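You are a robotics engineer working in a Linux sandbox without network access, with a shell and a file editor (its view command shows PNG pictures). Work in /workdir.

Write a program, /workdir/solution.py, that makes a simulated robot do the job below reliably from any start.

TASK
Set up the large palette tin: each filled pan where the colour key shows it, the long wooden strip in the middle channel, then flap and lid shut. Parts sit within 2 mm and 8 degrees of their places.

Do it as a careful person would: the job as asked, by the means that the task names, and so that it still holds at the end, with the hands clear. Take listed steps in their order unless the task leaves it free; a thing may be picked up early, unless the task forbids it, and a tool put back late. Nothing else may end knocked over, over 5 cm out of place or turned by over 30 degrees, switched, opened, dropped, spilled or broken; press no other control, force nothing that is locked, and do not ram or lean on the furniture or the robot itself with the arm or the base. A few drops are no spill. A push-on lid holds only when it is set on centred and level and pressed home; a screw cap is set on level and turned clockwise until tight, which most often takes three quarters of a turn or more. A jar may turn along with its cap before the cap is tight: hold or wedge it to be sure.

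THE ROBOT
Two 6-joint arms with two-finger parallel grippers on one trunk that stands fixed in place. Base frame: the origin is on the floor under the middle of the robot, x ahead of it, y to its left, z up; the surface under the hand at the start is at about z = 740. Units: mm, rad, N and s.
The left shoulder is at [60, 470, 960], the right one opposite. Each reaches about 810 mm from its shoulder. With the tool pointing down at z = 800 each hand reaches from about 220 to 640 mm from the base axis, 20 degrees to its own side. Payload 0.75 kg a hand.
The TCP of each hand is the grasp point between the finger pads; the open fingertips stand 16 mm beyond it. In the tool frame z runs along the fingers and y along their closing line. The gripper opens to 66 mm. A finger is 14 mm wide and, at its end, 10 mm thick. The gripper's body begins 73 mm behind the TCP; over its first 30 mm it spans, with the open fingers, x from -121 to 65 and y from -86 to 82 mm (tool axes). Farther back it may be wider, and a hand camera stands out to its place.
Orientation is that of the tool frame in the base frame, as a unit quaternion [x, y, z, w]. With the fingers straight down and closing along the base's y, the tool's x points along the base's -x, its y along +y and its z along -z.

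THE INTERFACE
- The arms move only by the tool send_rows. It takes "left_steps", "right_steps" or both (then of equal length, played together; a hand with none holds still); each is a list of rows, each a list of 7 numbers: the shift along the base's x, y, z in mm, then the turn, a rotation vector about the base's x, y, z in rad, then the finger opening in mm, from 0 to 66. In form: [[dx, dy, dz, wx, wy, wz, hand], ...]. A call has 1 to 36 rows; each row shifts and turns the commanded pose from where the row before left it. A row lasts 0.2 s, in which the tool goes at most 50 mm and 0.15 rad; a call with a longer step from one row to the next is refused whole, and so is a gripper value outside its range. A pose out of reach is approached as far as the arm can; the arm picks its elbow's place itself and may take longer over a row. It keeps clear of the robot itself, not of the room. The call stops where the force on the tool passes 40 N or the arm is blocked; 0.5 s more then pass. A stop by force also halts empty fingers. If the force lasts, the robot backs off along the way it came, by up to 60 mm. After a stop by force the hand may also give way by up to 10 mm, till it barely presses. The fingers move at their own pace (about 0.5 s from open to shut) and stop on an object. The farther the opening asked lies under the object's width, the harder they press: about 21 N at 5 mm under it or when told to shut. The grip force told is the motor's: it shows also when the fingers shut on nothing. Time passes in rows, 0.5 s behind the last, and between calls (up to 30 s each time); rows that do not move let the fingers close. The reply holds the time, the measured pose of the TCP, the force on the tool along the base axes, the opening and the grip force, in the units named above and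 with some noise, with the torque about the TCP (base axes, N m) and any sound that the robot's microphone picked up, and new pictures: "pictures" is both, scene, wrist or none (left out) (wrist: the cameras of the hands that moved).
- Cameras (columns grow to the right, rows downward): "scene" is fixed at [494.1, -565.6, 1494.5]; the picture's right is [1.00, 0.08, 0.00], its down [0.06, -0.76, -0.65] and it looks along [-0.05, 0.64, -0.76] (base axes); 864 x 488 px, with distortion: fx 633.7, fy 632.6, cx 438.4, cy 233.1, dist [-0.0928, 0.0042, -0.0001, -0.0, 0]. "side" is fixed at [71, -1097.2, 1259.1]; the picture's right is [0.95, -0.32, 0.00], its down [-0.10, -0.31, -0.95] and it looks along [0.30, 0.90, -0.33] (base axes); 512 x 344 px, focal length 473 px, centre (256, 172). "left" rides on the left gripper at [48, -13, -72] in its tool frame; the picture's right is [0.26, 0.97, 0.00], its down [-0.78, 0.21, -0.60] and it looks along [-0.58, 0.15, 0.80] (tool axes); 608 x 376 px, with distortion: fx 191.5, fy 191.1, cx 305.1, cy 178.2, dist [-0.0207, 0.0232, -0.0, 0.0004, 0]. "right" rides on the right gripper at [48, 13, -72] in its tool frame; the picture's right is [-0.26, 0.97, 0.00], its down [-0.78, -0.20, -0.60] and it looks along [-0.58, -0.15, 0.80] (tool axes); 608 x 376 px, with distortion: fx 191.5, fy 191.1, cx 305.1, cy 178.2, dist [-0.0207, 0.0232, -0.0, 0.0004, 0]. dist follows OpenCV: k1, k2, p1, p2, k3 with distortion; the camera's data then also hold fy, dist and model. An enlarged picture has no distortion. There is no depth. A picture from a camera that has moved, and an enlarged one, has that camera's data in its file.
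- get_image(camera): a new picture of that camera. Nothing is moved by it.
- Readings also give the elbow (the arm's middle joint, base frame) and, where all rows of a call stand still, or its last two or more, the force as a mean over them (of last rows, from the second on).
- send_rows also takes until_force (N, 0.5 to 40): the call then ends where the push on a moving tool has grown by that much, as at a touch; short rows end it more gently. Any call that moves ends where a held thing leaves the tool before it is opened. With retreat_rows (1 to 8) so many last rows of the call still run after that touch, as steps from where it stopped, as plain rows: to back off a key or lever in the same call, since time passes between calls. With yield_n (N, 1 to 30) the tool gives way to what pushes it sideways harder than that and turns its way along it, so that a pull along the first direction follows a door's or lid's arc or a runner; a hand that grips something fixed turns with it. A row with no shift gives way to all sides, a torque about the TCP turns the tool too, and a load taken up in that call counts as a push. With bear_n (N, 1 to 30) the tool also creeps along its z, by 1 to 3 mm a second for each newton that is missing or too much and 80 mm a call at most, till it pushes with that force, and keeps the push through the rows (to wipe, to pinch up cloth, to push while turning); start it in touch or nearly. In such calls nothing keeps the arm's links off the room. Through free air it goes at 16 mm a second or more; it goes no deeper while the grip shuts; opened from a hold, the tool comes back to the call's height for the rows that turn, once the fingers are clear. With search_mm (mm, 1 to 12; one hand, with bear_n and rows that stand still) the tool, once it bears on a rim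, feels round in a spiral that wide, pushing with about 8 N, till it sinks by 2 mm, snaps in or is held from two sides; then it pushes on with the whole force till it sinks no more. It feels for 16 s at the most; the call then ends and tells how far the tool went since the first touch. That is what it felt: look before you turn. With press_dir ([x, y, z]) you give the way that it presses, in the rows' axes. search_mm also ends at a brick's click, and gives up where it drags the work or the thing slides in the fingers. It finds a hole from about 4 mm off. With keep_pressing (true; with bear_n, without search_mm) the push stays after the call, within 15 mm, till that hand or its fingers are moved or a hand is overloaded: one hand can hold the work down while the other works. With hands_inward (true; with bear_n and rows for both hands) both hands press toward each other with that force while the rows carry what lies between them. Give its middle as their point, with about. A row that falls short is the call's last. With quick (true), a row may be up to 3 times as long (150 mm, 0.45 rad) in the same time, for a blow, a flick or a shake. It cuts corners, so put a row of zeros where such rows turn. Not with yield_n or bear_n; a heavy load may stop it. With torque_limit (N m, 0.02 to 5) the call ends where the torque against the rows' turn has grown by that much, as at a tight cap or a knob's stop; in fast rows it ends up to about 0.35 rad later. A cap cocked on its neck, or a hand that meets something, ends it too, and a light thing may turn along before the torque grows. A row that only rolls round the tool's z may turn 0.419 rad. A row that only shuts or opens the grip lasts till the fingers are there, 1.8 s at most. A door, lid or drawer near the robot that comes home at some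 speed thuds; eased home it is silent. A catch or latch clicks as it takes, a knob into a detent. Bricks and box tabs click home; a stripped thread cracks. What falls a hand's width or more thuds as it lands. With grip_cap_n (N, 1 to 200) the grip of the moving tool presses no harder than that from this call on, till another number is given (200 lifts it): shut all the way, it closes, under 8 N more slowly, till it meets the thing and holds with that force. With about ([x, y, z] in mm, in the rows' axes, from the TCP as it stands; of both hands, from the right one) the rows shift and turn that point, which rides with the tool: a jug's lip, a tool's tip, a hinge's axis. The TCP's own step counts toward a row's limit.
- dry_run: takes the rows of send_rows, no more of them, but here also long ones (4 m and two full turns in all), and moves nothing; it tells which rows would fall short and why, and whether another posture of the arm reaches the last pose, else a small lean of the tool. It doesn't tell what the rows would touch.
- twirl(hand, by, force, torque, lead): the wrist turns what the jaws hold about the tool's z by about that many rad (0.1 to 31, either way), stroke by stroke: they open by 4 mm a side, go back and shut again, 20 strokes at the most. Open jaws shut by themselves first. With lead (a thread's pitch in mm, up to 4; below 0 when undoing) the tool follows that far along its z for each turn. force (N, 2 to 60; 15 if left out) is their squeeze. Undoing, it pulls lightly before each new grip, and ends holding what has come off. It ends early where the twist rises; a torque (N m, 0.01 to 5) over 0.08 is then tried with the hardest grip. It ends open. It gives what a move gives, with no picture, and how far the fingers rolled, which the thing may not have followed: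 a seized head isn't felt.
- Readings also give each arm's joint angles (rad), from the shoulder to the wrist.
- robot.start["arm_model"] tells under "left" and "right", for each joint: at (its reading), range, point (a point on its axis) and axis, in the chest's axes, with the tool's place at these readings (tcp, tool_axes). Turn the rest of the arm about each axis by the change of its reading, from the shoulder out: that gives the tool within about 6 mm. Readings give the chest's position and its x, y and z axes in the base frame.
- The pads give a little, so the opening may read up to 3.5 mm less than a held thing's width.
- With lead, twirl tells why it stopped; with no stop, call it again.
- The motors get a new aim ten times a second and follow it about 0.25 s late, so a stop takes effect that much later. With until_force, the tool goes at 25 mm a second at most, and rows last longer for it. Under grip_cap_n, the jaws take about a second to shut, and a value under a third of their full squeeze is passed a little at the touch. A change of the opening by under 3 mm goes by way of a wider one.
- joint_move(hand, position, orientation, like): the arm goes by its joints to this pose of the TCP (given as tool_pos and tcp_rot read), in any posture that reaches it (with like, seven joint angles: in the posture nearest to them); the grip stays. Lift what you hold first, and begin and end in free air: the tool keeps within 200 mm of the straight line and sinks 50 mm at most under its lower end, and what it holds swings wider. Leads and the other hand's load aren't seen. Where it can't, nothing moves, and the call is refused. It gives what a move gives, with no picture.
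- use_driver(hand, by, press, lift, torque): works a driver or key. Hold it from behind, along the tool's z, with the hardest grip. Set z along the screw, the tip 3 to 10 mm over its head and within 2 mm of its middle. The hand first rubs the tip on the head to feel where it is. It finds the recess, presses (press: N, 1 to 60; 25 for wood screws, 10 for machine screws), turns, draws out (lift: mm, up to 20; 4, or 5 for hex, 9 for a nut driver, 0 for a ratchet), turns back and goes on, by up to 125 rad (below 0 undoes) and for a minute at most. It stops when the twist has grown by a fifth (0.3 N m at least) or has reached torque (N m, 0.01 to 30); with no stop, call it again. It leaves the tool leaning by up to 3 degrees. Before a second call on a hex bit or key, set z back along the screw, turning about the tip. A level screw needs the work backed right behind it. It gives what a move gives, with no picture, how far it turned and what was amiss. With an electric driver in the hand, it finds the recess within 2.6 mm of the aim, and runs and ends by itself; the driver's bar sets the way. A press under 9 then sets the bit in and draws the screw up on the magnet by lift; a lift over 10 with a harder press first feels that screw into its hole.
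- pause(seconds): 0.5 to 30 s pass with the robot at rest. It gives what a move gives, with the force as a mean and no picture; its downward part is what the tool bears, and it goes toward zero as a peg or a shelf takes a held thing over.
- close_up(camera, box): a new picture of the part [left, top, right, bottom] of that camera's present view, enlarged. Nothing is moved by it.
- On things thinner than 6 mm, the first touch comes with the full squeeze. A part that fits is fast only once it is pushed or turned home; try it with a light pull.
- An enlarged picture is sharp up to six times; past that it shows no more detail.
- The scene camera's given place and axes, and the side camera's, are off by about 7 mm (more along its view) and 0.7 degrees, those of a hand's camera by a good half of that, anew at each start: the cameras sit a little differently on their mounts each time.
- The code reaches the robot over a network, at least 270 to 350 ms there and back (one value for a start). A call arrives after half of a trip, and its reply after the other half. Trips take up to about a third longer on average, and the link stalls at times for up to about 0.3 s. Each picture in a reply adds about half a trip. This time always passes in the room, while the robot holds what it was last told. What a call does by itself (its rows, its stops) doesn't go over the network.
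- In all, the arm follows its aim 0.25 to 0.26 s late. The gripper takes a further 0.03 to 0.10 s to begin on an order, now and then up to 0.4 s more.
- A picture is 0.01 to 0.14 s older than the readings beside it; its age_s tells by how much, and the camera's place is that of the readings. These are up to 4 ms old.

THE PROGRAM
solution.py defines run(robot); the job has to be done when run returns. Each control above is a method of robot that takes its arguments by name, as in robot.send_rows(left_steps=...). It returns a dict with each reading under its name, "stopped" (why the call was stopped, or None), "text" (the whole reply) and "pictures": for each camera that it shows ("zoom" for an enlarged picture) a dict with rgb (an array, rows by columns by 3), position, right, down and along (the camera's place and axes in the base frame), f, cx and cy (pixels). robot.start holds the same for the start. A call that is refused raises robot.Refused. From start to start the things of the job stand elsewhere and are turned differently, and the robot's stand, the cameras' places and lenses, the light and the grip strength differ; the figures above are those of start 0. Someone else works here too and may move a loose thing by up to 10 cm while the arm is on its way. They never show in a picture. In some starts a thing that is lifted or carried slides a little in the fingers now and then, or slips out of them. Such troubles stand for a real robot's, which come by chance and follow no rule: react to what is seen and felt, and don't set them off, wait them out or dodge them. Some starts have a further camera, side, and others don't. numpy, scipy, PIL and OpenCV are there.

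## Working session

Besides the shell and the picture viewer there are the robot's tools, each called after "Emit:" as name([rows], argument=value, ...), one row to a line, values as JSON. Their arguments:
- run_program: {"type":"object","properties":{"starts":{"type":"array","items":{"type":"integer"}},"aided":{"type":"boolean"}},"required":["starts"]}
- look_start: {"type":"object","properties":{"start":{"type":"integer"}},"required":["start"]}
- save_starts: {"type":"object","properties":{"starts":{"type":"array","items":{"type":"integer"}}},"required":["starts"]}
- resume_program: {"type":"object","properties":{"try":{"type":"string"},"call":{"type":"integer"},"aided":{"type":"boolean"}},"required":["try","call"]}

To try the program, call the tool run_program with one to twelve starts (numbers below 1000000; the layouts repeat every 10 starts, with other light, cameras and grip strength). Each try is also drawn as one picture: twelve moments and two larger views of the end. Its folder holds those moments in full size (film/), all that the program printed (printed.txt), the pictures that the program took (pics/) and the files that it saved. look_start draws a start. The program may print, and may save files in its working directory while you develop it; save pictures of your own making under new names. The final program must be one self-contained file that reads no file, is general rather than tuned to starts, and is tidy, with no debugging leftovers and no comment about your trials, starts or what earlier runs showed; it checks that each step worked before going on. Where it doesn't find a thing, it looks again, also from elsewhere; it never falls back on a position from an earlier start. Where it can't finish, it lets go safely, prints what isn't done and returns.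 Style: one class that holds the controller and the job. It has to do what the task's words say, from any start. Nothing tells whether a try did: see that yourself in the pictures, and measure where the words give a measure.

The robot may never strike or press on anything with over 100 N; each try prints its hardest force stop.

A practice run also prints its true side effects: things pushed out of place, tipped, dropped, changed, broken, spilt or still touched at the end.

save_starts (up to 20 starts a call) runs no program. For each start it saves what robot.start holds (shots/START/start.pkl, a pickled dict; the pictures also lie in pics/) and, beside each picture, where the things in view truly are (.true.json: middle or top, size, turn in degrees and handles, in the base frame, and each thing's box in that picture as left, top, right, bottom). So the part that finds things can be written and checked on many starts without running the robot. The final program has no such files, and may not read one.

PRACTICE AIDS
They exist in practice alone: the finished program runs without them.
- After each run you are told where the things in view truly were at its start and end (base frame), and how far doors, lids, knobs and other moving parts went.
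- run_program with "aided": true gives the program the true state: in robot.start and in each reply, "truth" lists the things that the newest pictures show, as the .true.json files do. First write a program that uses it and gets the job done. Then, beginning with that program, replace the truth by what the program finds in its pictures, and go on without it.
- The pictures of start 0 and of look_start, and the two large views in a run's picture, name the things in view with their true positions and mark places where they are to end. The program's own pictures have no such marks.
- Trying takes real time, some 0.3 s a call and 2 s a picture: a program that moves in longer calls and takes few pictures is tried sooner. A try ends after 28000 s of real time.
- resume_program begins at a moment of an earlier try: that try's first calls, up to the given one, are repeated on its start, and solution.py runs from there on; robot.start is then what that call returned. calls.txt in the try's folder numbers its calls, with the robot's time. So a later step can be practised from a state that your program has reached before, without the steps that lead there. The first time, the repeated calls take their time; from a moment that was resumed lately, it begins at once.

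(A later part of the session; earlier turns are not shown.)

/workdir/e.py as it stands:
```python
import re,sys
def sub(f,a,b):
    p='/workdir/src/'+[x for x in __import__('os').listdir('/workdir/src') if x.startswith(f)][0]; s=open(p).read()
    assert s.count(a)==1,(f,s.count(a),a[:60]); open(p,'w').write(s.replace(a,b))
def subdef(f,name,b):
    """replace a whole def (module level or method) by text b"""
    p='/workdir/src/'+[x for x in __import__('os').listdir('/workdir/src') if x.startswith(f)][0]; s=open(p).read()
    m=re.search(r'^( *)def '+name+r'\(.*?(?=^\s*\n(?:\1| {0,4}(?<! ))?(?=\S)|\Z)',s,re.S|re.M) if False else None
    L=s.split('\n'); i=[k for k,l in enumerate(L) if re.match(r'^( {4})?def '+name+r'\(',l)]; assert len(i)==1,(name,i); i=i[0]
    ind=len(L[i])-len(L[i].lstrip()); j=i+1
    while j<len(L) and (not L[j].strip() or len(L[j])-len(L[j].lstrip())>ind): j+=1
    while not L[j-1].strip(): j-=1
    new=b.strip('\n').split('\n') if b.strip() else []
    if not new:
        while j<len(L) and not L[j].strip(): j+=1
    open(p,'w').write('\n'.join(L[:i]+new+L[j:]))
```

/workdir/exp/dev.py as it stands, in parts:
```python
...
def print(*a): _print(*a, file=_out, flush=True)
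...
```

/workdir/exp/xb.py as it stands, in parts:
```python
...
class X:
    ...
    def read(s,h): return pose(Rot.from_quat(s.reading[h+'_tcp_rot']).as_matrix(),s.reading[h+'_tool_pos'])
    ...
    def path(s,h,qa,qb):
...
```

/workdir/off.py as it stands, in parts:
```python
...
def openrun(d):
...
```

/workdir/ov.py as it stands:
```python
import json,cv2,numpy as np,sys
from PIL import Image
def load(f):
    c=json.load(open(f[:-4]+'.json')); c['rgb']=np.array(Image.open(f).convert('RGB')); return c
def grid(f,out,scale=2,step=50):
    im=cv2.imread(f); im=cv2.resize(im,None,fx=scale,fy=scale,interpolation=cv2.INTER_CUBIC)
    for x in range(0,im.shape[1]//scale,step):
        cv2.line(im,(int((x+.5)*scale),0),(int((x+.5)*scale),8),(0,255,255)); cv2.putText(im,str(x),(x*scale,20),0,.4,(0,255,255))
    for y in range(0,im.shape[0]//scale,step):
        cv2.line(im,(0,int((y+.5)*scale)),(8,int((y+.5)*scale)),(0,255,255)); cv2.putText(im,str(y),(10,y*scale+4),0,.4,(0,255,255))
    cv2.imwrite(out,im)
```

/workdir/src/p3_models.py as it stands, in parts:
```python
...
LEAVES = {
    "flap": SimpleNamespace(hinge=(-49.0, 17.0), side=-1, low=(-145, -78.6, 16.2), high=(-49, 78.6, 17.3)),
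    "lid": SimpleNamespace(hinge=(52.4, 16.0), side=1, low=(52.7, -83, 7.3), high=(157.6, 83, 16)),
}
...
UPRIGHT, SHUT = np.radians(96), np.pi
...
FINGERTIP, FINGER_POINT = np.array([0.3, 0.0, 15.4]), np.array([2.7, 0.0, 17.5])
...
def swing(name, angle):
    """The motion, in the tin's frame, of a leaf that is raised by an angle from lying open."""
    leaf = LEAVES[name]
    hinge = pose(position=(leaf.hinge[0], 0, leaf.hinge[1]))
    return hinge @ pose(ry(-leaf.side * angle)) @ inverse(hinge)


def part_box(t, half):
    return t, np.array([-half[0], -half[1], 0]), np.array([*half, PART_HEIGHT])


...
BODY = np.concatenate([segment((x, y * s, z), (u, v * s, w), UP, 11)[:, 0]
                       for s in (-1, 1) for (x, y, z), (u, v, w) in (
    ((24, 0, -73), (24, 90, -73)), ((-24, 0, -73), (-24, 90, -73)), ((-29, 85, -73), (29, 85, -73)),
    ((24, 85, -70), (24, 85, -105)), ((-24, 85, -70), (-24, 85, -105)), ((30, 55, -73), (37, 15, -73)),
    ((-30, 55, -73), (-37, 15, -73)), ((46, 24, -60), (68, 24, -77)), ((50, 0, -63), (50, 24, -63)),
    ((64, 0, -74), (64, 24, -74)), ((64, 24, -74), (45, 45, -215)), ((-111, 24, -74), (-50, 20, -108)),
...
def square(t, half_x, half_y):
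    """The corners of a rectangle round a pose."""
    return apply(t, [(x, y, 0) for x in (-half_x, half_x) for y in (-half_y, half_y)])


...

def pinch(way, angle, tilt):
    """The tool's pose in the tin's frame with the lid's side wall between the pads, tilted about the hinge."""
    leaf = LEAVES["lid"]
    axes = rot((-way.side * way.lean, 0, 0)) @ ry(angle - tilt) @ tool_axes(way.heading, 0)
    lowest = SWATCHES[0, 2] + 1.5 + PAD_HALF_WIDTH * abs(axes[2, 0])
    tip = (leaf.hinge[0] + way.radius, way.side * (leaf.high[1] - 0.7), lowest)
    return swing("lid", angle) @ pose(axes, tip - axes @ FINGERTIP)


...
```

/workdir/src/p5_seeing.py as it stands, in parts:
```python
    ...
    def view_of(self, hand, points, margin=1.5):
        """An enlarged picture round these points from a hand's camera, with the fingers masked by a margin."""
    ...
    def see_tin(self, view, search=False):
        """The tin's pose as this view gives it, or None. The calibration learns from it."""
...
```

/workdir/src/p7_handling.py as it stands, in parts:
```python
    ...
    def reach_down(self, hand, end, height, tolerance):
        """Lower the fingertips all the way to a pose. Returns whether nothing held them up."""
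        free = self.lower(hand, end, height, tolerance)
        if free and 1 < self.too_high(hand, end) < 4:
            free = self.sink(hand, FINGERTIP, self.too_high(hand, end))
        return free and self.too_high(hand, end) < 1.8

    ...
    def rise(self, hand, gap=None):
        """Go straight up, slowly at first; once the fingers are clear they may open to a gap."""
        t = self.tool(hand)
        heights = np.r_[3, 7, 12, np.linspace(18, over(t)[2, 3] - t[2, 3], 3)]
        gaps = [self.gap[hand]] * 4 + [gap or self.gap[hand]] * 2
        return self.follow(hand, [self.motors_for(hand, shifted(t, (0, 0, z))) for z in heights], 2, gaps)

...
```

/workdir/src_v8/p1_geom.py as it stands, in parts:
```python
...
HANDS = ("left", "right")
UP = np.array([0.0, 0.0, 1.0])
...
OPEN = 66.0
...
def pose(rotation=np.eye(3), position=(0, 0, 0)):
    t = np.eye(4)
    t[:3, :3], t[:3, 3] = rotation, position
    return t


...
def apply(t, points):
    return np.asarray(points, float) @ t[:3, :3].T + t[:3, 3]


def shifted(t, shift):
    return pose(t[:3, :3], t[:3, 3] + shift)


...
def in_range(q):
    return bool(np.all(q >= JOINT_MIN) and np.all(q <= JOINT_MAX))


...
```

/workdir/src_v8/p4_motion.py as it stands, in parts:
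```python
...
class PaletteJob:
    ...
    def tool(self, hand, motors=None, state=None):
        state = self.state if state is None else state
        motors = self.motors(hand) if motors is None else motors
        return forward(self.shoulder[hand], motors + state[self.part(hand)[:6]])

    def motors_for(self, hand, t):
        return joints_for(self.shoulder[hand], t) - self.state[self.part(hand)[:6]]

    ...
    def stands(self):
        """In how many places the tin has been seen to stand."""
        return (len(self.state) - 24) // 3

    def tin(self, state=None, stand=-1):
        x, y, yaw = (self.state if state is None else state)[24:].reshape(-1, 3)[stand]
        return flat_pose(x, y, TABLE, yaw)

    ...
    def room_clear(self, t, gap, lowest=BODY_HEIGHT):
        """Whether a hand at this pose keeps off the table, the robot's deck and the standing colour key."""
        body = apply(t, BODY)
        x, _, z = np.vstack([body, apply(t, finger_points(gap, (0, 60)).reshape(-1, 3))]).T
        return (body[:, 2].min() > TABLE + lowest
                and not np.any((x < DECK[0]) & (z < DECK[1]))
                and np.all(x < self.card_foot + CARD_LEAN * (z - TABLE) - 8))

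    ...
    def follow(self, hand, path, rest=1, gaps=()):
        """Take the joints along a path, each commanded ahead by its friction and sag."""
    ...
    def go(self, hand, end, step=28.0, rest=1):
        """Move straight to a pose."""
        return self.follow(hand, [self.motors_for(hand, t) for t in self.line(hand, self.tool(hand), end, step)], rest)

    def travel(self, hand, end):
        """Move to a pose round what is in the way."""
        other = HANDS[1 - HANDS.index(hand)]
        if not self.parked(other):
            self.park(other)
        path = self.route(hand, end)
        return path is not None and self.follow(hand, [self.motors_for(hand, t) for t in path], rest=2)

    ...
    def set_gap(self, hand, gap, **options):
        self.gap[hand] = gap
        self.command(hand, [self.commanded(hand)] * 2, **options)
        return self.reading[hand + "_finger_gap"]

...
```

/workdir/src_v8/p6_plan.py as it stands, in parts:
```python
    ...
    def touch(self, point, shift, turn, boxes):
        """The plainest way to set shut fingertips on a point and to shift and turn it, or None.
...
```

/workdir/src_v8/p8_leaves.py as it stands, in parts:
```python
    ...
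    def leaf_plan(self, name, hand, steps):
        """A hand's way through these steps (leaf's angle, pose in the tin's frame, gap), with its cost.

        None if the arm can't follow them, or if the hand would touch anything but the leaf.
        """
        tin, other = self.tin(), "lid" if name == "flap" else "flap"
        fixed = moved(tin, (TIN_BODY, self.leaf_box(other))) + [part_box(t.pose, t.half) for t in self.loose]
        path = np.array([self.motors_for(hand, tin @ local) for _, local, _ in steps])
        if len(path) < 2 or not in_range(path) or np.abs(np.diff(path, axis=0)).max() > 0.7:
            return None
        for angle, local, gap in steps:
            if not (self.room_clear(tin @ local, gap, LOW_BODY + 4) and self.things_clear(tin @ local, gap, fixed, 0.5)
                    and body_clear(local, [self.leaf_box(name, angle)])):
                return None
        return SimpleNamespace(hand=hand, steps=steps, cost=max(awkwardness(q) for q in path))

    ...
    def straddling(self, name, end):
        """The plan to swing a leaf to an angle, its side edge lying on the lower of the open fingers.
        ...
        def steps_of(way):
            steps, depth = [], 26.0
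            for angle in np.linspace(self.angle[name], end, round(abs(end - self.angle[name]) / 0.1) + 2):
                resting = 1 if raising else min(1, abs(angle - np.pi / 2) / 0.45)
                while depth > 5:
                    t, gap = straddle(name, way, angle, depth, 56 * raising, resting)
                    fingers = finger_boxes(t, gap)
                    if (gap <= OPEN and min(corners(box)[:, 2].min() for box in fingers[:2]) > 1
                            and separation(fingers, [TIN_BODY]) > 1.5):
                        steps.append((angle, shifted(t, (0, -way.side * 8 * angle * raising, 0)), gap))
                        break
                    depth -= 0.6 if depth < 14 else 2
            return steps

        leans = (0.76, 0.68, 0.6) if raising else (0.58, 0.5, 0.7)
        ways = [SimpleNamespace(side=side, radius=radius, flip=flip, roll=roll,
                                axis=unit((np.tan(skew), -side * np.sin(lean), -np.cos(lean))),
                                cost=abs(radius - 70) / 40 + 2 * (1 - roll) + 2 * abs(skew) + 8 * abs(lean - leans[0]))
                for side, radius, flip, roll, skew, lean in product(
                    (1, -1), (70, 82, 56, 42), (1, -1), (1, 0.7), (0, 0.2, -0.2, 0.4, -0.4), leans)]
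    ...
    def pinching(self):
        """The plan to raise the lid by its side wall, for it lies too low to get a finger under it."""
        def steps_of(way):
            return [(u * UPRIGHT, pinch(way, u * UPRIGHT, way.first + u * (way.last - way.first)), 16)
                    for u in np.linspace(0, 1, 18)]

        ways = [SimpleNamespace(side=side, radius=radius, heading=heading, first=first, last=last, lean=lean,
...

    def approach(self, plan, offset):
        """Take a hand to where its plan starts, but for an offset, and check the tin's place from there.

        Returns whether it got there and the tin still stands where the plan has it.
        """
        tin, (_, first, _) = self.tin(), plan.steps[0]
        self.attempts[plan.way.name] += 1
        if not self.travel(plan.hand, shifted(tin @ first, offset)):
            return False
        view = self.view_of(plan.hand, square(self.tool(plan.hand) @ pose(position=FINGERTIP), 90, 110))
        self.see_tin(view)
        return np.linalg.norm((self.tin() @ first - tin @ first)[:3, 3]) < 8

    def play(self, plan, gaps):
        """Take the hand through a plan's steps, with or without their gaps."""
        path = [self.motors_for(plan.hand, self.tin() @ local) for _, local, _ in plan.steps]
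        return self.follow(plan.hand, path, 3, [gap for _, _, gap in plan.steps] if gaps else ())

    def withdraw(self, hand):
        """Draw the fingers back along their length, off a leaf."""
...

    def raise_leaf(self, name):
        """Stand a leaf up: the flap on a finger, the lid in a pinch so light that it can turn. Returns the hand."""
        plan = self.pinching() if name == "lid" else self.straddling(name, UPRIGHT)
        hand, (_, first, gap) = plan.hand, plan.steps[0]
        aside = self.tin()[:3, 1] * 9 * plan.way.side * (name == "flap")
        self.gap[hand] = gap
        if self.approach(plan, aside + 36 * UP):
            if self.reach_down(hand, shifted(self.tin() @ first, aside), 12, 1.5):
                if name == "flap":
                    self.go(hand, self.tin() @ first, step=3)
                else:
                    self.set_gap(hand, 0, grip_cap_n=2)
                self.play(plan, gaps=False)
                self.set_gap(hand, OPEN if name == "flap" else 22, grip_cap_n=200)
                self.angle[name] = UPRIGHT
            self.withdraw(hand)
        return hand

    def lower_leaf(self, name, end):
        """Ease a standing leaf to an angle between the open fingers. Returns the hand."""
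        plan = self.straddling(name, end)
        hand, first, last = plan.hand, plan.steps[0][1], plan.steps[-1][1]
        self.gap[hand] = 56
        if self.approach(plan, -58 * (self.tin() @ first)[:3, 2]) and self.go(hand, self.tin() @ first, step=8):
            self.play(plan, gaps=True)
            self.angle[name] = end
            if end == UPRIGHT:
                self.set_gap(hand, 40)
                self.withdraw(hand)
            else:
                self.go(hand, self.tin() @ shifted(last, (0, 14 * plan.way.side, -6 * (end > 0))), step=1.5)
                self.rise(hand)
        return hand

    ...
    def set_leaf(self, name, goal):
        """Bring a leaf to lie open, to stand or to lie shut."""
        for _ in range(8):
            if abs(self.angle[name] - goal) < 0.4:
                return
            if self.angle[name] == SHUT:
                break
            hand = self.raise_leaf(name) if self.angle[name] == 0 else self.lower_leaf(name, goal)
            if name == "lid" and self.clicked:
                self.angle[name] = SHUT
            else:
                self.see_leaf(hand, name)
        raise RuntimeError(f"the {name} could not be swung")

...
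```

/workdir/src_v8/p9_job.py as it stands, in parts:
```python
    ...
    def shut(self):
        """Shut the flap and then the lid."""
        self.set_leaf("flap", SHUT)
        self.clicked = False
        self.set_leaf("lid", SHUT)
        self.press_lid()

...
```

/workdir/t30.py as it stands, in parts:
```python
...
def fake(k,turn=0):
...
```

```bash
cd /workdir && grep -n " 160[0-9]\.\| 159[0-9]\." runs/035_start128/calls.txt | cut -c1-260 | head -20; head -3 runs/035_start128/calls.txt; grep -h "call 62[78]" runs/035_start128/dev.txt | cut -c300-900; grep -h "LEAF" runs/03[45]*/dev.txt | grep "'lid'" | cut -c1-200
```

```text
620:620 1590.0 s send_rows
621:621 1592.5 s send_rows
622:622 1594.8 s send_rows
623:623 1597.2 s send_rows
624:624 1602.5 s send_rows
625:625 1602.8 s close_up
626:626 1604.4 s send_rows
627:627 1606.3 s send_rows
628:628 1607.8 s send_rows
629:629 1608.9 s joint_move
1 2.1 s joint_move
2 3.9 s joint_move
3 7.9 s send_rows
 1.311, 0.438] | left_elbow: [37.5, 483.1, 126
 1.311, 0.438] | left_elbow: [37.5, 483.1, 126
[1291s #538] LEAF right c 0.7 {'side': -1, 'radius': 80, 'heading': 0, 'first': 0.3, 'last': 1.3, 'lean': 0, 'cost': 0.4, 'name': ('lid', True, -1, 80)} [-1.1  0.  -1.4] 1.7 F 3.0
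[1321s #549] LEAF left c 0.0 {'side': 1, 'radius': 70, 'flip': 1, 'roll': 1, 'axis': [0.0, -0.55, -0.84], 'cost': 0.0, 'name': ('lid', np.False_, 1, 70)} [ 0.8  2.3 -1.4] 56.0 F 0.0
[1091s #496] LEAF right c 0.5 {'side': -1, 'radius': 80, 'heading': 3.14, 'first': 0.1, 'last': 1.15, 'lean': 0, 'cost': 0.3, 'name': ('lid', True, -1, 80)} [-2.8  0.4 -2.2] 1.4 F 9.5
[1130s #512] LEAF right c 0.8 {'side': 1, 'radius': 80, 'heading': 0, 'first': 0.5, 'last': 1.3, 'lean': 0, 'cost': 0.8, 'name': ('lid', True, 1, 80)} [-0.5  1.  -1.2] 1.6 F 3.4
[1158s #522] LEAF right c 0.0 {'side': -1, 'radius': 70, 'flip': 1, 'roll': 1, 'axis': [0.0, 0.55, -0.84], 'cost': 0.0, 'name': ('lid', np.False_, -1, 70)} [ 1.7 -1.4  0.8] 55.7 F 0.1
[2304s #939] LEAF right c 0.6 {'side': -1, 'radius': 80, 'heading': 0, 'first': 0.3, 'last': 1.3, 'lean': 0, 'cost': 0.4, 'name': ('lid', True, -1, 80)} [-1.7  0.8 -0.7] 1.9 F 3.4
[2333s #950] LEAF left c 0.0 {'side': 1, 'radius': 70, 'flip': 1, 'roll': 1, 'axis': [0.0, -0.55, -0.84], 'cost': 0.0, 'name': ('lid', np.False_, 1, 70)} [-1.   0.1 -3.8] 55.8 F 0.1
[1451s #613] LEAF left c 0.8 {'side': 1, 'radius': 80, 'heading': 0, 'first': 0.3, 'last': 1.3, 'lean': 0, 'cost': 0.4, 'name': ('lid', True, 1, 80)} [-0.8  2.7 -2.4] 1.7 F 3.5
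[1478s #623] LEAF left c 0.0 {'side': 1, 'radius': 70, 'flip': 1, 'roll': 1, 'axis': [0.0, -0.55, -0.84], 'cost': 0.0, 'name': ('lid', np.False_, 1, 70)} [-1.7 -0.6 -0.2] 55.8 F 0.1
[1665s #665] LEAF left c 3.6 {'side': -1, 'radius': 62, 'heading': 0, 'first': 0.5, 'last': 1.3, 'lean': 0.15, 'cost': 2.75, 'name': ('lid', True, -1, 62)} [-0.7  1.6 -2.6] 2.3 F 3.5
[1697s #676] LEAF right c 0.0 {'side': -1, 'radius': 70, 'flip': -1, 'roll': 1, 'axis': [0.0, 0.55, -0.84], 'cost': 0.0, 'name': ('lid', np.False_, -1, 70)} [-0.9 -2.2 -1.1] 56.2 F 0.1
[1324s #549] LEAF right c 0.3 {'side': -1, 'radius': 80, 'heading': 0, 'first': 0.1, 'last': 1.3, 'lean': 0, 'cost': 0.0, 'name': ('lid', True, -1, 80)} [-1.4 -0.4 -2.3] 2.0 F 3.9
[1353s #560] LEAF left c 0.0 {'side': 1, 'radius': 70, 'flip': 1, 'roll': 1, 'axis': [0.0, -0.55, -0.84], 'cost': 0.0, 'name': ('lid', np.False_, 1, 70)} [ 0.   1.7 -0.4] 56.2 F 0.0
[1520s #625] LEAF right c 0.6 {'side': -1, 'radius': 80, 'heading': 0, 'first': 0.3, 'last': 1.3, 'lean': 0, 'cost': 0.4, 'name': ('lid', True, -1, 80)} [-2.9 -1.  -2.1] 1.7 F 4.3
[1548s #635] LEAF right c 0.0 {'side': -1, 'radius': 70, 'flip': 1, 'roll': 1, 'axis': [0.0, 0.55, -0.84], 'cost': 0.0, 'name': ('lid', np.False_, -1, 70)} [3.9 0.9 3.9] 55.6 F 0.1
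[1425s #588] LEAF right c 0.6 {'side': -1, 'radius': 80, 'heading': 0, 'first': 0.1, 'last': 1.3, 'lean': 0, 'cost': 0.0, 'name': ('lid', True, -1, 80)} [-1.8  1.1 -1.3] 1.6 F 4.1
[1453s #598] LEAF right c 0.0 {'side': -1, 'radius': 70, 'flip': 1, 'roll': 1, 'axis': [0.0, 0.55, -0.84], 'cost': 0.0, 'name': ('lid', np.False_, -1, 70)} [-2.2 -0.1 -0.7] 56.0 F 0.0
[1464s #586] LEAF right c 0.6 {'side': -1, 'radius': 80, 'heading': 0, 'first': 0.3, 'last': 1.3, 'lean': 0, 'cost': 0.4, 'name': ('lid', True, -1, 80)} [-2.4 -0.5 -1.3] 1.7 F 4.1
[1495s #597] LEAF left c 0.0 {'side': 1, 'radius': 70, 'flip': 1, 'roll': 1, 'axis': [0.0, -0.55, -0.84], 'cost': 0.0, 'name': ('lid', np.False_, 1, 70)} [ 0.8  2.3 -2.3] 56.4 F 0.2
[1483s #615] LEAF right c 0.8 {'side': -1, 'radius': 80, 'heading': 0, 'first': 0.5, 'last': 1.3, 'lean': 0, 'cost': 0.8, 'name': ('lid', True, -1, 80)} [-0.3 -0.9 -1.8] 2.1 F 2.1
[1512s #626] LEAF left c 0.0 {'side': 1, 'radius': 70, 'flip': 1, 'roll': 1, 'axis': [0.0, -0.55, -0.84], 'cost': 0.0, 'name': ('lid', np.False_, 1, 70)} [-0.3  1.2  0.8] 55.8 F 0.1
[1224s #514] LEAF left c 0.8 {'side': 1, 'radius': 80, 'heading': 0, 'first': 0.5, 'last': 1.3, 'lean': 0, 'cost': 0.8, 'name': ('lid', True, 1, 80)} [ 0.4  0.7 -1. ] 2.0 F 3.0
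[1254s #524] LEAF left c 0.0 {'side': 1, 'radius': 70, 'flip': 1, 'roll': 1, 'axis': [0.0, -0.55, -0.84], 'cost': 0.0, 'name': ('lid', np.False_, 1, 70)} [-0.7 -0.1 -2.2] 55.8 F 0.0
[1597s #623] LEAF right c 3.0 {'side': -1, 'radius': 80, 'heading': 0, 'first': 0.1, 'last': 0.8, 'lean': 0.15, 'cost': 1.75, 'name': ('lid', True, -1, 80)} [-0.4 -0.6 -1.9] 2.9 F 4.1
[1621s #635] LEAF right c 0.0 {'side': -1, 'radius': 70, 'flip': -1, 'roll': 1, 'axis': [0.0, 0.55, -0.84], 'cost': 0.0, 'name': ('lid', np.False_, -1, 70)} [-6.   2.8 -0.4] 56.4 F 0.1
```

```bash
cd /workdir && cat > /tmp/q.py <<'E'
import sys; sys.path.insert(0,'/workdir')
from off import *
job,L=openrun('035_start128'); l=[l for l in L if l['n']<623][-1]; job.state=l['state']
way=SimpleNamespace(side=-1,radius=80,heading=0,first=.1,last=.8,lean=.15)
t=job.tin()@pinch(way,UPRIGHT,.8)
for b in (0,15,30,45):
    u=t@pose(position=(0,0,-b)); q=job.motors_for('right',u); print(u[:3,3],q,in_range(q),job.room_clear(u,22), apply(u,BODY).min(0))
print(job.shoulder)
E
python3 /tmp/q.py; grep -n "out of reach" -r runs/035_start128/*.txt | cut -c1-100; cat t30.py
```

```text
[340.   -75.64 846.62] [ 1.15  1.13  0.59 -0.54  2.06  2.38] True True [240.64 -98.25 851.88]
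[338.11 -65.06 857.08] [ 1.16  1.22  0.39 -0.57  2.17  2.33] False True [238.76 -87.66 862.34]
[336.23 -54.48 867.54] [ 1.17  1.3   0.19 -0.61  2.28  2.26] False True [236.87 -77.08 872.81]
[334.34 -43.9  878.01] [ 1.18  1.29  0.19 -0.61  2.3   2.26] False True [234.98 -66.5  883.27]
{'left': array([ 60.1, 470. , 960.2]), 'right': array([  60.1, -470. ,  960.2])}
exec(open('off.py').read())
import time
def fake(k,turn=0):
    job,L=openrun('runs/015_start0'); T=truth(k); job.state=np.zeros(27)
    tin=[t for t in T if t['name']=='large palette tin'][0]; job.state[24:]=*tin['centre'][:2],np.radians(tin['yaw']+90)
    job.card_foot={3:660,8:634}.get(k,626); job.loose=[]
    for t in T:
        if 'pan' in t['name'] or 'strip' in t['name']:
            job.loose.append(SimpleNamespace(pose=flat_pose(*t['centre'][:2],740,np.radians(t['yaw']+90)),half=PAN if 'pan' in t['name'] else STRIP,place='strip'))
    x,y=GROUND[...,0],GROUND[...,1]-tin['centre'][1]; job.bare=(x>215)&(x<job.card_foot)&(y<220)&(y>-215)
    job.key={i:0 for i in range(14)}
    return job
def show(m):
    if m is None: return 'None'
    if not hasattr(m,'way'): return f"DRAG {m.hand[0]} c{m.cost:.1f} {(m.last-m.first)[:2,3].round()}"
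    return f"{m.hand[0]}{m.cost:.1f}/{m.way.lean}/{m.way.width:.0f}"+('' if m.seating else f'->{m.target[:2,3].round().astype(int)}')
def do(job,t,m):
    job.attempts.update((t.place,m.name))
    if not hasattr(m,'way'): t.pose=m.last@inverse(m.first)@t.pose; t.pose=flat_pose(*t.pose[:2,3],740,yaw_of(t.pose))
    elif m.seating: job.forget(t); job.seated[t.place]=t
    else: t.pose=m.target
if __name__=='__main__':
  for k in map(int,sys.argv[1:]):
    job=fake(k); rng=np.random.default_rng(k); pl=list(rng.permutation(14)); t00=time.time(); out=[]
    for t in job.loose:
        if t.half==PAN: t.place=int(pl.pop())
    job.key={t.place:0 for t in job.loose if t.half==PAN}
    while job.loose:
        c=job.next_move()
        if c is None:
            job.angle['flap']=UPRIGHT; any_=False
            for _ in range(12):
                covered=[t for t in job.loose if job.under_flap(t)]
                moves=((t,plan(t)) for plan in (job.relay_move,job.freeing_move) for t in covered)
                c=next((p for p in moves if p[1] is not None),None)
                if c is None: break
                do(job,*c); any_=True; out.append('FLAP '+show(c[1]))
            job.angle['flap']=0.
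            if not any_: out.append('STUCK '+str([t.pose[:2,3].tolist() for t in job.loose])); break
            continue
        t,m=c; out.append(('S ' if t.half==STRIP else '')+show(m)); do(job,t,m)
        if len(out)>40: break
    print(k,f'{time.time()-t00:.0f}s',len(out),' '.join(out),flush=True)
```

```bash
cd /workdir && cat > /tmp/ed.py <<'E'
exec(open('/workdir/e.py').read())
sub('p3','''def pinch(way''','''def drawn_back(t, distance):
    """A pose of the tool, moved back along the fingers."""
    return t @ pose(position=(0, 0, -distance))


def pinch(way''')
sub('p8','''        """A hand's way through these steps (leaf's angle, pose in the tin's frame, gap), with its cost.

        None if the arm can't follow them, or if the hand would touch anything but the leaf.
        """''','''        """A hand's way through these steps (leaf's angle, pose in the tin's frame, gap), with its cost.

        The first and the last step lie clear of the leaf. There is no plan if the arm can't follow them all,
        or if the hand would touch anything but the leaf.
        """''')
sub('p8','''        if len(path) < 2 or not in_range(path)''','''        if len(path) < 4 or not in_range(path)''')
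sub('p8','''                    depth -= 0.6 if depth < 14 else 2
            return steps
''','''                    depth -= 0.6 if depth < 14 else 2
            return steps and [clear_of(way, *steps[0]), *steps, clear_of(way, *steps[-1])]

        def clear_of(way, angle, t, gap):
            if abs(angle - np.pi / 2) < 1:
                return angle, drawn_back(t, 52), gap
            return angle, shifted(t, (0, 14 * way.side, -6 * (angle > np.pi / 2))), gap
''')
sub('p8','''            return [(u * UPRIGHT, pinch(way, u * UPRIGHT, way.first + u * (way.last - way.first)), 16)
                    for u in np.linspace(0, 1, 18)]
''','''            steps = [(u * UPRIGHT, pinch(way, u * UPRIGHT, way.first + u * (way.last - way.first)), 16)
                     for u in np.linspace(0, 1, 18)]
            return steps[:1] + steps + [(UPRIGHT, drawn_back(steps[-1][1], 30), 22)]
''')
E
python3 /tmp/ed.py; cat > t71.py <<'E'
exec(open('t30.py').read().split("if __name__")[0])
def leaves(job):
    out=[]
    for name,start,end in (('flap',0,UPRIGHT),('flap',np.radians(85),0.),('flap',np.radians(85),SHUT),('lid',0,UPRIGHT),('lid',np.radians(94),SHUT)):
        job.angle={'flap':SHUT if name=='lid' else 0.,'lid':0.}; job.angle[name]=start; t0=time.time()
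        try:
            p=job.pinching() if (name,start)==('lid',0) else job.straddling(name,end); out.append(f'{p.hand[0]}{p.cost:.1f}')
        except RuntimeError: out.append('NONE')
    point=apply(job.tin()@swing("lid",SHUT),(LEAVES["lid"].high[0]-28,0,LEAVES["lid"].low[2])); t=job.touch(point,np.zeros(3),0.,[])
    return out+['NONE' if t is None else f'{t.cost:.1f}']
if __name__=='__main__':
  if sys.argv[1]=='real':
    for k in range(10):
        job=fake(k); job.loose=[]; print(k,job.state[24:]*(1,1,57.3),*leaves(job),flush=True)
  else:
    for yaw in map(float,sys.argv[1:]):
      for x,y in product((410,455),(-170,-55,0,60,150)):
        job=fake(0); job.loose=[]; job.state[24:]=x,y,np.radians(yaw); job.card_foot=626+(x-420); print(yaw,x,y,*leaves(job),flush=True)
E
time python3 t71.py real
```

```text
0 [434. -51.   1.] r0.0 r0.2 r0.0 r0.5 l0.0 0.0
1 [441. -44.  -2.] r0.1 l0.1 l0.0 r0.5 l0.0 0.0
2 [ 424. -168.    1.] r0.0 l0.1 r0.0 r0.4 r0.0 0.0
3 [ 450. -108.    1.] r0.0 r0.1 r0.0 r0.5 r0.0 0.0
4 [420. -55.   0.] r0.1 r0.2 l0.0 r0.5 l0.0 0.0
5 [439.  -4.  -5.] l0.0 l0.1 l0.0 r0.8 l0.0 0.2
6 [442.  56.  -5.] l0.0 l0.1 l0.0 l0.7 l0.0 0.0
7 [420.  -5.   0.] r0.1 r0.2 l0.0 l0.8 l0.0 0.1
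8 [427.   -39.   -87.01] r0.2 l0.3 r0.3 l4.2 r0.0 0.2
9 [412. -53.  -1.] r0.1 l0.2 l0.0 r0.3 l0.0 0.0
real	0m8.556s
user	0m8.521s
sys	0m0.108s
```

```bash
cd /workdir && cat > /tmp/ed.py <<'E'
exec(open('/workdir/e.py').read())
sub('p8','''            if abs(angle - np.pi / 2) < 1:
                return angle, drawn_back(t, 52), gap
            return angle, shifted(t, (0, 14 * way.side, -6 * (angle > np.pi / 2))), gap
''','''            aside = shifted(t, (0, 14 * way.side, -6 * (angle > np.pi / 2)))
            return angle, drawn_back(t, 52) if stands(angle) else aside, gap
''')
sub('p3','''def part_box(t, half):''','''def stands(angle):
    """Whether a leaf at this angle stands up."""
    return abs(angle - np.pi / 2) < 1


def part_box(t, half):''')
subdef('p8','approach','''    def approach(self, plan, height):
        """Take a hand to this height over where its plan starts, and check the tin's place from there.

        Returns whether it got there and the tin still stands where the plan has it.
        """
        start = self.step_pose(plan, 0)
        self.attempts[plan.way.name] += 1
        if not self.travel(plan.hand, shifted(start, height * UP)):
            return False
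        self.see_tin(self.view_of(plan.hand, square(self.tool(plan.hand) @ pose(position=FINGERTIP), 90, 110)))
        return np.linalg.norm((self.step_pose(plan, 0) - start)[:3, 3]) < 8

    def step_pose(self, plan, index):
        return self.tin() @ plan.steps[index][1]
''')
subdef('p8','play','''    def play(self, plan, gaps):
        """Swing the leaf as a plan says, with or without the gaps of its steps."""
        steps = plan.steps[1:-1]
        path = [self.motors_for(plan.hand, self.tin() @ local) for _, local, _ in steps]
        self.follow(plan.hand, path, 3, [gap for _, _, gap in steps] if gaps else ())
''')
subdef('p8','withdraw','')
subdef('p8','raise_leaf','''    def raise_leaf(self, name):
        """Stand a leaf up: the flap on a finger, the lid in a pinch so light that it can turn. Returns the hand."""
        plan = self.pinching() if name == "lid" else self.straddling(name, UPRIGHT)
        hand = plan.hand
        self.gap[hand] = plan.steps[0][2]
        if not self.approach(plan, 36):
            return hand
        if not self.reach_down(hand, self.step_pose(plan, 0), 12, 1.5):
            self.rise(hand)
            return hand
        if name == "flap":
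            self.go(hand, self.step_pose(plan, 1), step=3)
        else:
            self.set_gap(hand, 0, grip_cap_n=2)
        self.play(plan, gaps=False)
        self.set_gap(hand, OPEN if name == "flap" else plan.steps[-1][2], grip_cap_n=200)
        self.angle[name] = UPRIGHT
        self.go(hand, self.step_pose(plan, -1), step=6)
        return hand
''')
subdef('p8','lower_leaf','''    def lower_leaf(self, name, end):
        """Ease a standing leaf down between the open fingers, to lie open or shut. Returns the hand."""
        plan = self.straddling(name, end)
        hand = plan.hand
        self.gap[hand] = 56
        if self.approach(plan, 0) and self.go(hand, self.step_pose(plan, 1), step=8):
            self.play(plan, gaps=True)
            self.angle[name] = end
            self.go(hand, self.step_pose(plan, -1), step=1.5)
            self.rise(hand)
        return hand
''')
sub('p8','''            if abs(self.angle[name] - goal) < 0.4:''','''            if abs(self.angle[name] - goal) < 0.75:''')
E
python3 /tmp/ed.py; sed -n 60,125p src/p8_leaves.py; grep -n "stands" src/*.py | cut -c1-120
```

```text
        def clear_of(way, angle, t, gap):
            aside = shifted(t, (0, 14 * way.side, -6 * (angle > np.pi / 2)))
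            return angle, drawn_back(t, 52) if stands(angle) else aside, gap

        leans = (0.76, 0.68, 0.6) if raising else (0.58, 0.5, 0.7)
        ways = [SimpleNamespace(side=side, radius=radius, flip=flip, roll=roll,
                                axis=unit((np.tan(skew), -side * np.sin(lean), -np.cos(lean))),
                                cost=abs(radius - 70) / 40 + 2 * (1 - roll) + 2 * abs(skew) + 8 * abs(lean - leans[0]))
                for side, radius, flip, roll, skew, lean in product(
                    (1, -1), (70, 82, 56, 42), (1, -1), (1, 0.7), (0, 0.2, -0.2, 0.4, -0.4), leans)]
        return self.best_leaf_plan(name, ways, steps_of)

    def pinching(self):
        """The plan to raise the lid by its side wall, for it lies too low to get a finger under it."""
        def steps_of(way):
            steps = [(u * UPRIGHT, pinch(way, u * UPRIGHT, way.first + u * (way.last - way.first)), 16)
                     for u in np.linspace(0, 1, 18)]
            return steps[:1] + steps + [(UPRIGHT, drawn_back(steps[-1][1], 30), 22)]

        ways = [SimpleNamespace(side=side, radius=radius, heading=heading, first=first, last=last, lean=lean,
                                cost=abs(radius - 80) / 15 + 2 * abs(first - 0.1) + 2 * abs(last - 1.3) + 5 * lean)
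                for side, radius, heading, first, last, lean in product(
                    (1, -1), (80, 62, 45), (0, np.pi), (0.1, 0.3, 0.5), (1.3, 1.15, 0.95, 0.8), (0, 0.15, 0.3))]
        return self.best_leaf_plan("lid", ways, steps_of)

    def approach(self, plan, height):
        """Take a hand to this height over where its plan starts, and check the tin's place from there.

        Returns whether it got there and the tin still stands where the plan has it.
        """
        start = self.step_pose(plan, 0)
        self.attempts[plan.way.name] += 1
        if not self.travel(plan.hand, shifted(start, height * UP)):
            return False
        self.see_tin(self.view_of(plan.hand, square(self.tool(plan.hand) @ pose(position=FINGERTIP), 90, 110)))
        return np.linalg.norm((self.step_pose(plan, 0) - start)[:3, 3]) < 8

    def step_pose(self, plan, index):
        return self.tin() @ plan.steps[index][1]

    def play(self, plan, gaps):
        """Swing the leaf as a plan says, with or without the gaps of its steps."""
        steps = plan.steps[1:-1]
        path = [self.motors_for(plan.hand, self.tin() @ local) for _, local, _ in steps]
        self.follow(plan.hand, path, 3, [gap for _, _, gap in steps] if gaps else ())

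    def raise_leaf(self, name):
        """Stand a leaf up: the flap on a finger, the lid in a pinch so light that it can turn. Returns the hand."""
        plan = self.pinching() if name == "lid" else self.straddling(name, UPRIGHT)
        hand = plan.hand
        self.gap[hand] = plan.steps[0][2]
        if not self.approach(plan, 36):
            return hand
        if not self.reach_down(hand, self.step_pose(plan, 0), 12, 1.5):
            self.rise(hand)
            return hand
        if name == "flap":
            self.go(hand, self.step_pose(plan, 1), step=3)
        else:
            self.set_gap(hand, 0, grip_cap_n=2)
        self.play(plan, gaps=False)
        self.set_gap(hand, OPEN if name == "flap" else plan.steps[-1][2], grip_cap_n=200)
        self.angle[name] = UPRIGHT
        self.go(hand, self.step_pose(plan, -1), step=6)
        return hand

src/p3_models.py:31:def stands(angle):
src/p3_models.py:32:    """Whether a leaf at this angle stands up."""
src/p3_models.py:126:    """A pan's edges: the outside of its white rim and, if its paint stands out from that, the insi
src/p3_models.py:327:    """Likely places of pans: a white rim that stands out on all four sides."""
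src/p4_motion.py:67:    def stands(self):
src/p4_motion.py:87:        boxes = moved(self.tin(), self.tin_boxes() + [TIN_RIBS]) if self.stands else []
src/p5_seeing.py:71:        prior = np.r_[ARM_DOUBT, ARM_DOUBT, np.tile((1e4, 1e4, 1e2), self.stands)] ** -2
src/p5_seeing.py:141:        if self.stands:
src/p5_seeing.py:149:        if not self.stands or self.surprise(self.sighting(view, fit, predictor(-1), WOBBLE)) > 40:
src/p5_seeing.py:151:        sighting = self.sighting(view, fit, predictor(self.stands - 1), WOBBLE)
src/p5_seeing.py:162:        middle = self.tin()[:3, 3] if self.stands else np.array([420.0, 0.0, TABLE])
src/p8_leaves.py:62:            return angle, drawn_back(t, 52) if stands(angle) else aside, gap
src/p8_leaves.py:88:        Returns whether it got there and the tin still stands where the plan has it.
```

```bash
cd /workdir && cat > /tmp/ed.py <<'E'
exec(open('/workdir/e.py').read())
subdef('p3','stands','')
sub('p8','drawn_back(t, 52) if stands(angle) else aside','drawn_back(t, 52) if abs(angle - np.pi / 2) < 1 else aside')
sub('p8','''        """Swing the leaf as a plan says, with or without the gaps of its steps."""''','''        """Swing the leaf as a plan says, with or without the gaps of its steps. Returns whether the arm went freely."""''')
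sub('p8','''        self.follow(plan.hand, path, 3,''','''        return self.follow(plan.hand, path, 3,''')
sub('p8','''        self.play(plan, gaps=False)
''','''        swung = self.play(plan, gaps=False)
''')
sub('p8','''        self.go(hand, self.step_pose(plan, -1), step=6)
''','''        if swung:
            self.go(hand, self.step_pose(plan, -1), step=6)
''')
sub('p8','''            self.play(plan, gaps=True)
            self.angle[name] = end
            self.go(hand, self.step_pose(plan, -1), step=1.5)
''','''            if self.play(plan, gaps=True):
                self.go(hand, self.step_pose(plan, -1), step=1.5)
            self.angle[name] = end
''')
E
python3 /tmp/ed.py; sed -n 22,36p src/p3_models.py; (python3 t71.py 0 -90 -45 >/tmp/a & python3 t71.py 180 90 20 >/tmp/b; wait); paste /tmp/a /tmp/b
```

```text
def swing(name, angle):
    """The motion, in the tin's frame, of a leaf that is raised by an angle from lying open."""
    leaf = LEAVES[name]
    hinge = pose(position=(leaf.hinge[0], 0, leaf.hinge[1]))
    return hinge @ pose(ry(-leaf.side * angle)) @ inverse(hinge)


def part_box(t, half):
    return t, np.array([-half[0], -half[1], 0]), np.array([*half, PART_HEIGHT])


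def room_over(t, half, z):
    """The box over a part from this height up."""
0.0 410 -170 r0.0 l0.1 r0.0 r0.4 r0.0 0.0	180.0 410 -170 r0.0 r0.0 r0.0 r0.7 r0.0 0.0
0.0 410 -55 r0.1 r0.2 l0.0 r0.3 l0.0 0.0	180.0 410 -55 r0.0 r0.0 l0.0 r1.9 l0.0 0.0
0.0 410 0 l0.1 l0.2 r0.1 l0.8 r0.0 0.1	180.0 410 0 r0.0 l0.1 r0.0 l3.4 l0.1 0.2
0.0 410 60 l0.1 l0.2 r0.0 l0.2 r0.0 0.0	180.0 410 60 l0.0 l0.0 r0.0 l1.8 r0.0 0.0
0.0 410 150 l0.0 l0.1 l0.0 l0.4 l0.0 0.0	180.0 410 150 l0.0 l0.0 l0.0 l0.7 l0.0 0.0
0.0 455 -170 r0.0 r0.1 r0.0 r0.4 r0.0 0.0	180.0 455 -170 r0.0 r0.0 r0.0 r1.4 r0.0 0.0
0.0 455 -55 r0.0 r0.1 l0.0 r0.8 r0.0 0.0	180.0 455 -55 r0.0 r0.4 r0.0 r3.7 r0.0 0.2
0.0 455 0 l0.1 r0.2 l0.0 l1.3 l0.0 0.2	180.0 455 0 l0.5 l0.6 r0.0 NONE r0.0 0.6
0.0 455 60 l0.0 l0.1 l0.0 l0.7 l0.0 0.0	180.0 455 60 l0.0 l0.3 l0.0 l3.6 r0.0 0.2
0.0 455 150 l0.0 r0.0 l0.0 l0.3 l0.0 0.0	180.0 455 150 l0.0 l0.0 l0.0 l1.6 l0.0 0.0
-90.0 410 -170 r0.0 r0.0 r1.1 r0.7 r0.1 0.0	90.0 410 -170 r1.1 r0.8 r0.1 r0.3 r0.8 0.0
-90.0 410 -55 r0.0 r0.2 l0.3 r3.3 r0.0 0.1	90.0 410 -55 r1.0 r0.8 r0.0 r0.6 l0.3 0.0
-90.0 410 0 r0.8 l0.8 l0.0 l1.1 r0.0 0.1	90.0 410 0 l0.8 r0.8 r0.0 r1.1 l0.0 0.1
-90.0 410 60 l1.0 l0.8 l0.0 l0.7 r0.4 0.0	90.0 410 60 l0.0 l0.1 r0.4 l3.1 l0.0 0.0
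-90.0 410 150 l1.0 l0.8 l0.0 l0.3 l0.8 0.0	90.0 410 150 l0.0 l0.0 l1.0 l0.7 l0.0 0.0
-90.0 455 -170 r0.0 r0.0 r0.1 r0.7 r0.1 0.0	90.0 455 -170 r0.1 r0.3 r0.1 r0.2 r0.1 0.0
-90.0 455 -55 l0.0 l0.0 r0.0 l6.3 r0.0 0.2	90.0 455 -55 r0.0 r0.1 r0.0 r0.9 r0.0 0.0
-90.0 455 0 l0.0 l0.0 l0.0 l2.0 r0.0 0.2	90.0 455 0 r0.0 r0.0 r0.0 r2.0 l0.0 0.2
-90.0 455 60 l0.0 l0.1 l0.0 l0.8 l0.0 0.0	90.0 455 60 r0.0 r0.0 l0.0 l5.0 l0.0 0.2
-90.0 455 150 l0.1 l0.2 l0.1 l0.2 l0.1 0.0	90.0 455 150 l0.0 l0.0 l0.1 l1.0 l0.1 0.0
-45.0 410 -170 r1.6 r1.0 r0.9 r0.1 r0.7 0.0	20.0 410 -170 r0.0 r0.0 r0.0 r0.7 r0.0 0.0
-45.0 410 -55 l0.4 l0.4 l0.8 r0.0 r0.7 0.0	20.0 410 -55 r0.0 r0.0 r0.0 r0.8 r0.0 0.0
-45.0 410 0 l0.2 l0.0 l0.6 r0.4 r0.6 0.1	20.0 410 0 r0.0 r0.0 r0.0 l0.0 r0.1 0.1
-45.0 410 60 l0.0 l0.0 r0.3 r1.9 r0.3 0.0	20.0 410 60 r0.0 r0.0 r0.2 l0.0 l0.3 0.0
-45.0 410 150 l0.0 l0.0 l0.0 l1.6 r0.1 0.0	20.0 410 150 l0.4 r0.2 l0.3 l0.2 l0.2 0.0
-45.0 455 -170 r0.7 r1.0 r0.7 r0.0 r0.6 0.0	20.0 455 -170 r0.0 r0.0 r0.0 r1.1 r0.0 0.0
-45.0 455 -55 r1.2 l0.6 r0.7 r0.0 r0.7 0.1	20.0 455 -55 r0.0 r0.0 r0.0 r1.1 l0.2 0.0
-45.0 455 0 l0.5 r0.3 r0.6 r0.8 r0.6 0.2	20.0 455 0 r0.0 r0.0 r0.2 l0.7 l0.2 0.2
-45.0 455 60 l0.4 l0.0 r0.3 r2.2 r0.2 0.0	20.0 455 60 r0.0 r0.0 l0.3 l0.0 l0.2 0.1
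-45.0 455 150 l0.0 l0.0 l0.0 l1.9 l0.4 0.0	20.0 455 150 l0.2 l0.3 l0.2 l0.2 l0.2 0.0
```

```bash
cd /workdir && cat > /tmp/q.py <<'E'
import os; os.chdir('/workdir'); import sys; sys.path.insert(0,'.')
exec(open('t71.py').read().split("if __name__")[0])
for x,y,yaw in ((455,0,180),(470,0,180),(470,-30,-90),(470,-55,-90),(450,-40,-93),(450,-20,-84)):
    job=fake(0); job.loose=[]; job.state[24:]=x,y,np.radians(yaw); job.angle['flap']=SHUT; ok=[]
    for side,radius,heading,first,last,lean in product((1,-1),(80,62,45),(0,np.pi),(0.1,0.3,0.5,0.7),(1.42,1.3,1.15,.95,.8),(0,.15,.3,.42)):
        way=SimpleNamespace(side=side,radius=radius,heading=heading,first=first,last=last,lean=lean)
        steps=[(u*UPRIGHT,pinch(way,u*UPRIGHT,first+u*(last-first)),16) for u in np.linspace(0,1,18)]
        steps=steps[:1]+steps+[(UPRIGHT,drawn_back(steps[-1][1],30),22)]
        for h in HANDS:
            p=job.leaf_plan('lid',h,steps)
            if p: ok.append((h[0],radius,first,last,lean))
    print(x,y,yaw,len(ok),ok[:14])
E
python3 /tmp/q.py | tr -d "' "
```

```text
Traceback (most recent call last):
  File "/tmp/q.py", line 2, in <module>
    exec(open('t71.py').read().split("if __name__")[0])
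    ~~~~^^^^^^^^^^^^^^^^^^^^^^^^^^^^^^^^^^^^^^^^^^^^^^^
  File "<string>", line 1
    exec(open('t30.py').read().split("
                                     ^
SyntaxError: unterminated string literal (detected at line 1)
```

```bash
cd /workdir && sed -i "s/^exec(open('t71.py').*/exec(open('t30.py').read().split('if __name__')[0])/" /tmp/q.py && python3 /tmp/q.py | tr -d "'"
```

```text
455 0 180 0 []
470 0 180 0 []
470 -30 -90 33 [(l, 80, 0.5, 0.8, 0.42), (l, 80, 0.7, 1.42, 0.15), (l, 80, 0.7, 1.3, 0.15), (l, 80, 0.7, 1.15, 0.15), (l, 80, 0.7, 0.95, 0.15), (l, 80, 0.7, 0.8, 0.15), (l, 80, 0.7, 0.8, 0.3), (l, 62, 0.5, 0.8, 0.3), (l, 62, 0.7, 1.42, 0), (l, 62, 0.7, 1.42, 0.15), (l, 62, 0.7, 1.3, 0), (l, 62, 0.7, 1.3, 0.15), (l, 62, 0.7, 1.15, 0), (l, 62, 0.7, 1.15, 0.15)]
470 -55 -90 19 [(r, 80, 0.1, 0.8, 0.42), (r, 80, 0.3, 0.8, 0.42), (r, 80, 0.5, 0.8, 0.42), (l, 62, 0.7, 0.8, 0.3), (r, 62, 0.1, 0.8, 0.42), (r, 62, 0.3, 0.8, 0.42), (r, 62, 0.5, 0.8, 0.42), (l, 45, 0.5, 0.8, 0.3), (l, 45, 0.7, 1.15, 0), (l, 45, 0.7, 1.15, 0.15), (l, 45, 0.7, 0.95, 0), (l, 45, 0.7, 0.95, 0.15), (l, 45, 0.7, 0.8, 0), (l, 45, 0.7, 0.8, 0.15)]
450 -40 -93 47 [(l, 80, 0.5, 0.8, 0.3), (l, 80, 0.7, 1.42, 0.15), (l, 80, 0.7, 1.3, 0.15), (l, 80, 0.7, 1.15, 0.15), (l, 80, 0.7, 0.95, 0.15), (l, 80, 0.7, 0.8, 0.15), (l, 80, 0.7, 0.8, 0.3), (l, 80, 0.5, 0.8, 0.3), (l, 62, 0.5, 1.42, 0.15), (l, 62, 0.5, 1.3, 0.15), (l, 62, 0.5, 1.15, 0.15), (l, 62, 0.5, 0.95, 0.15), (l, 62, 0.5, 0.8, 0.15), (l, 62, 0.5, 0.8, 0.3)]
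450 -20 -84 28 [(l, 80, 0.7, 1.42, 0), (l, 80, 0.7, 1.3, 0), (l, 80, 0.7, 1.15, 0), (l, 80, 0.7, 0.95, 0), (l, 80, 0.7, 0.8, 0), (l, 80, 0.7, 0.8, 0.15), (l, 62, 0.5, 0.8, 0.15), (l, 62, 0.7, 1.42, 0), (l, 62, 0.7, 1.3, 0), (l, 62, 0.7, 1.15, 0), (l, 62, 0.7, 0.95, 0), (l, 62, 0.7, 0.8, 0), (l, 62, 0.7, 0.8, 0.15), (l, 62, 0.5, 0.8, 0.15)]
```

```bash
cd /workdir && cat > /tmp/q.py <<'E'
import os; os.chdir('/workdir'); import sys; sys.path.insert(0,'.')
exec(open('t30.py').read().split('if __name__')[0])
for x,y,yaw in ((455,0,180),(440,0,180),(455,-25,180)):
  for end,back in ((UPRIGHT,30),(UPRIGHT,15),(1.5,15)):
    job=fake(0); job.loose=[]; job.state[24:]=x,y,np.radians(yaw); job.angle['flap']=SHUT; ok=[]
    for side,radius,heading,first,last,lean in product((1,-1),(80,62,45),(0,np.pi),(0.1,0.5),(1.42,1.3,1.15),(0,.15,.3,.42)):
        way=SimpleNamespace(side=side,radius=radius,heading=heading,first=first,last=last,lean=lean)
        steps=[(u*end,pinch(way,u*end,first+u*(last-first)),16) for u in np.linspace(0,1,18)]
        steps=steps[:1]+steps+[(end,drawn_back(steps[-1][1],back),22)]
        for h in HANDS:
            p=job.leaf_plan('lid',h,steps)
            if p: ok.append((h[0],radius,first,last,lean))
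    print(x,y,yaw,round(end,2),back,len(ok),ok[:6])
E
python3 /tmp/q.py | tr -d "'"
```

```text
455 0 180 1.68 30 0 []
455 0 180 1.68 15 0 []
455 0 180 1.5 15 0 []
440 0 180 1.68 30 0 []
440 0 180 1.68 15 0 []
440 0 180 1.5 15 0 []
455 -25 180 1.68 30 0 []
455 -25 180 1.68 15 0 []
455 -25 180 1.5 15 0 []
```

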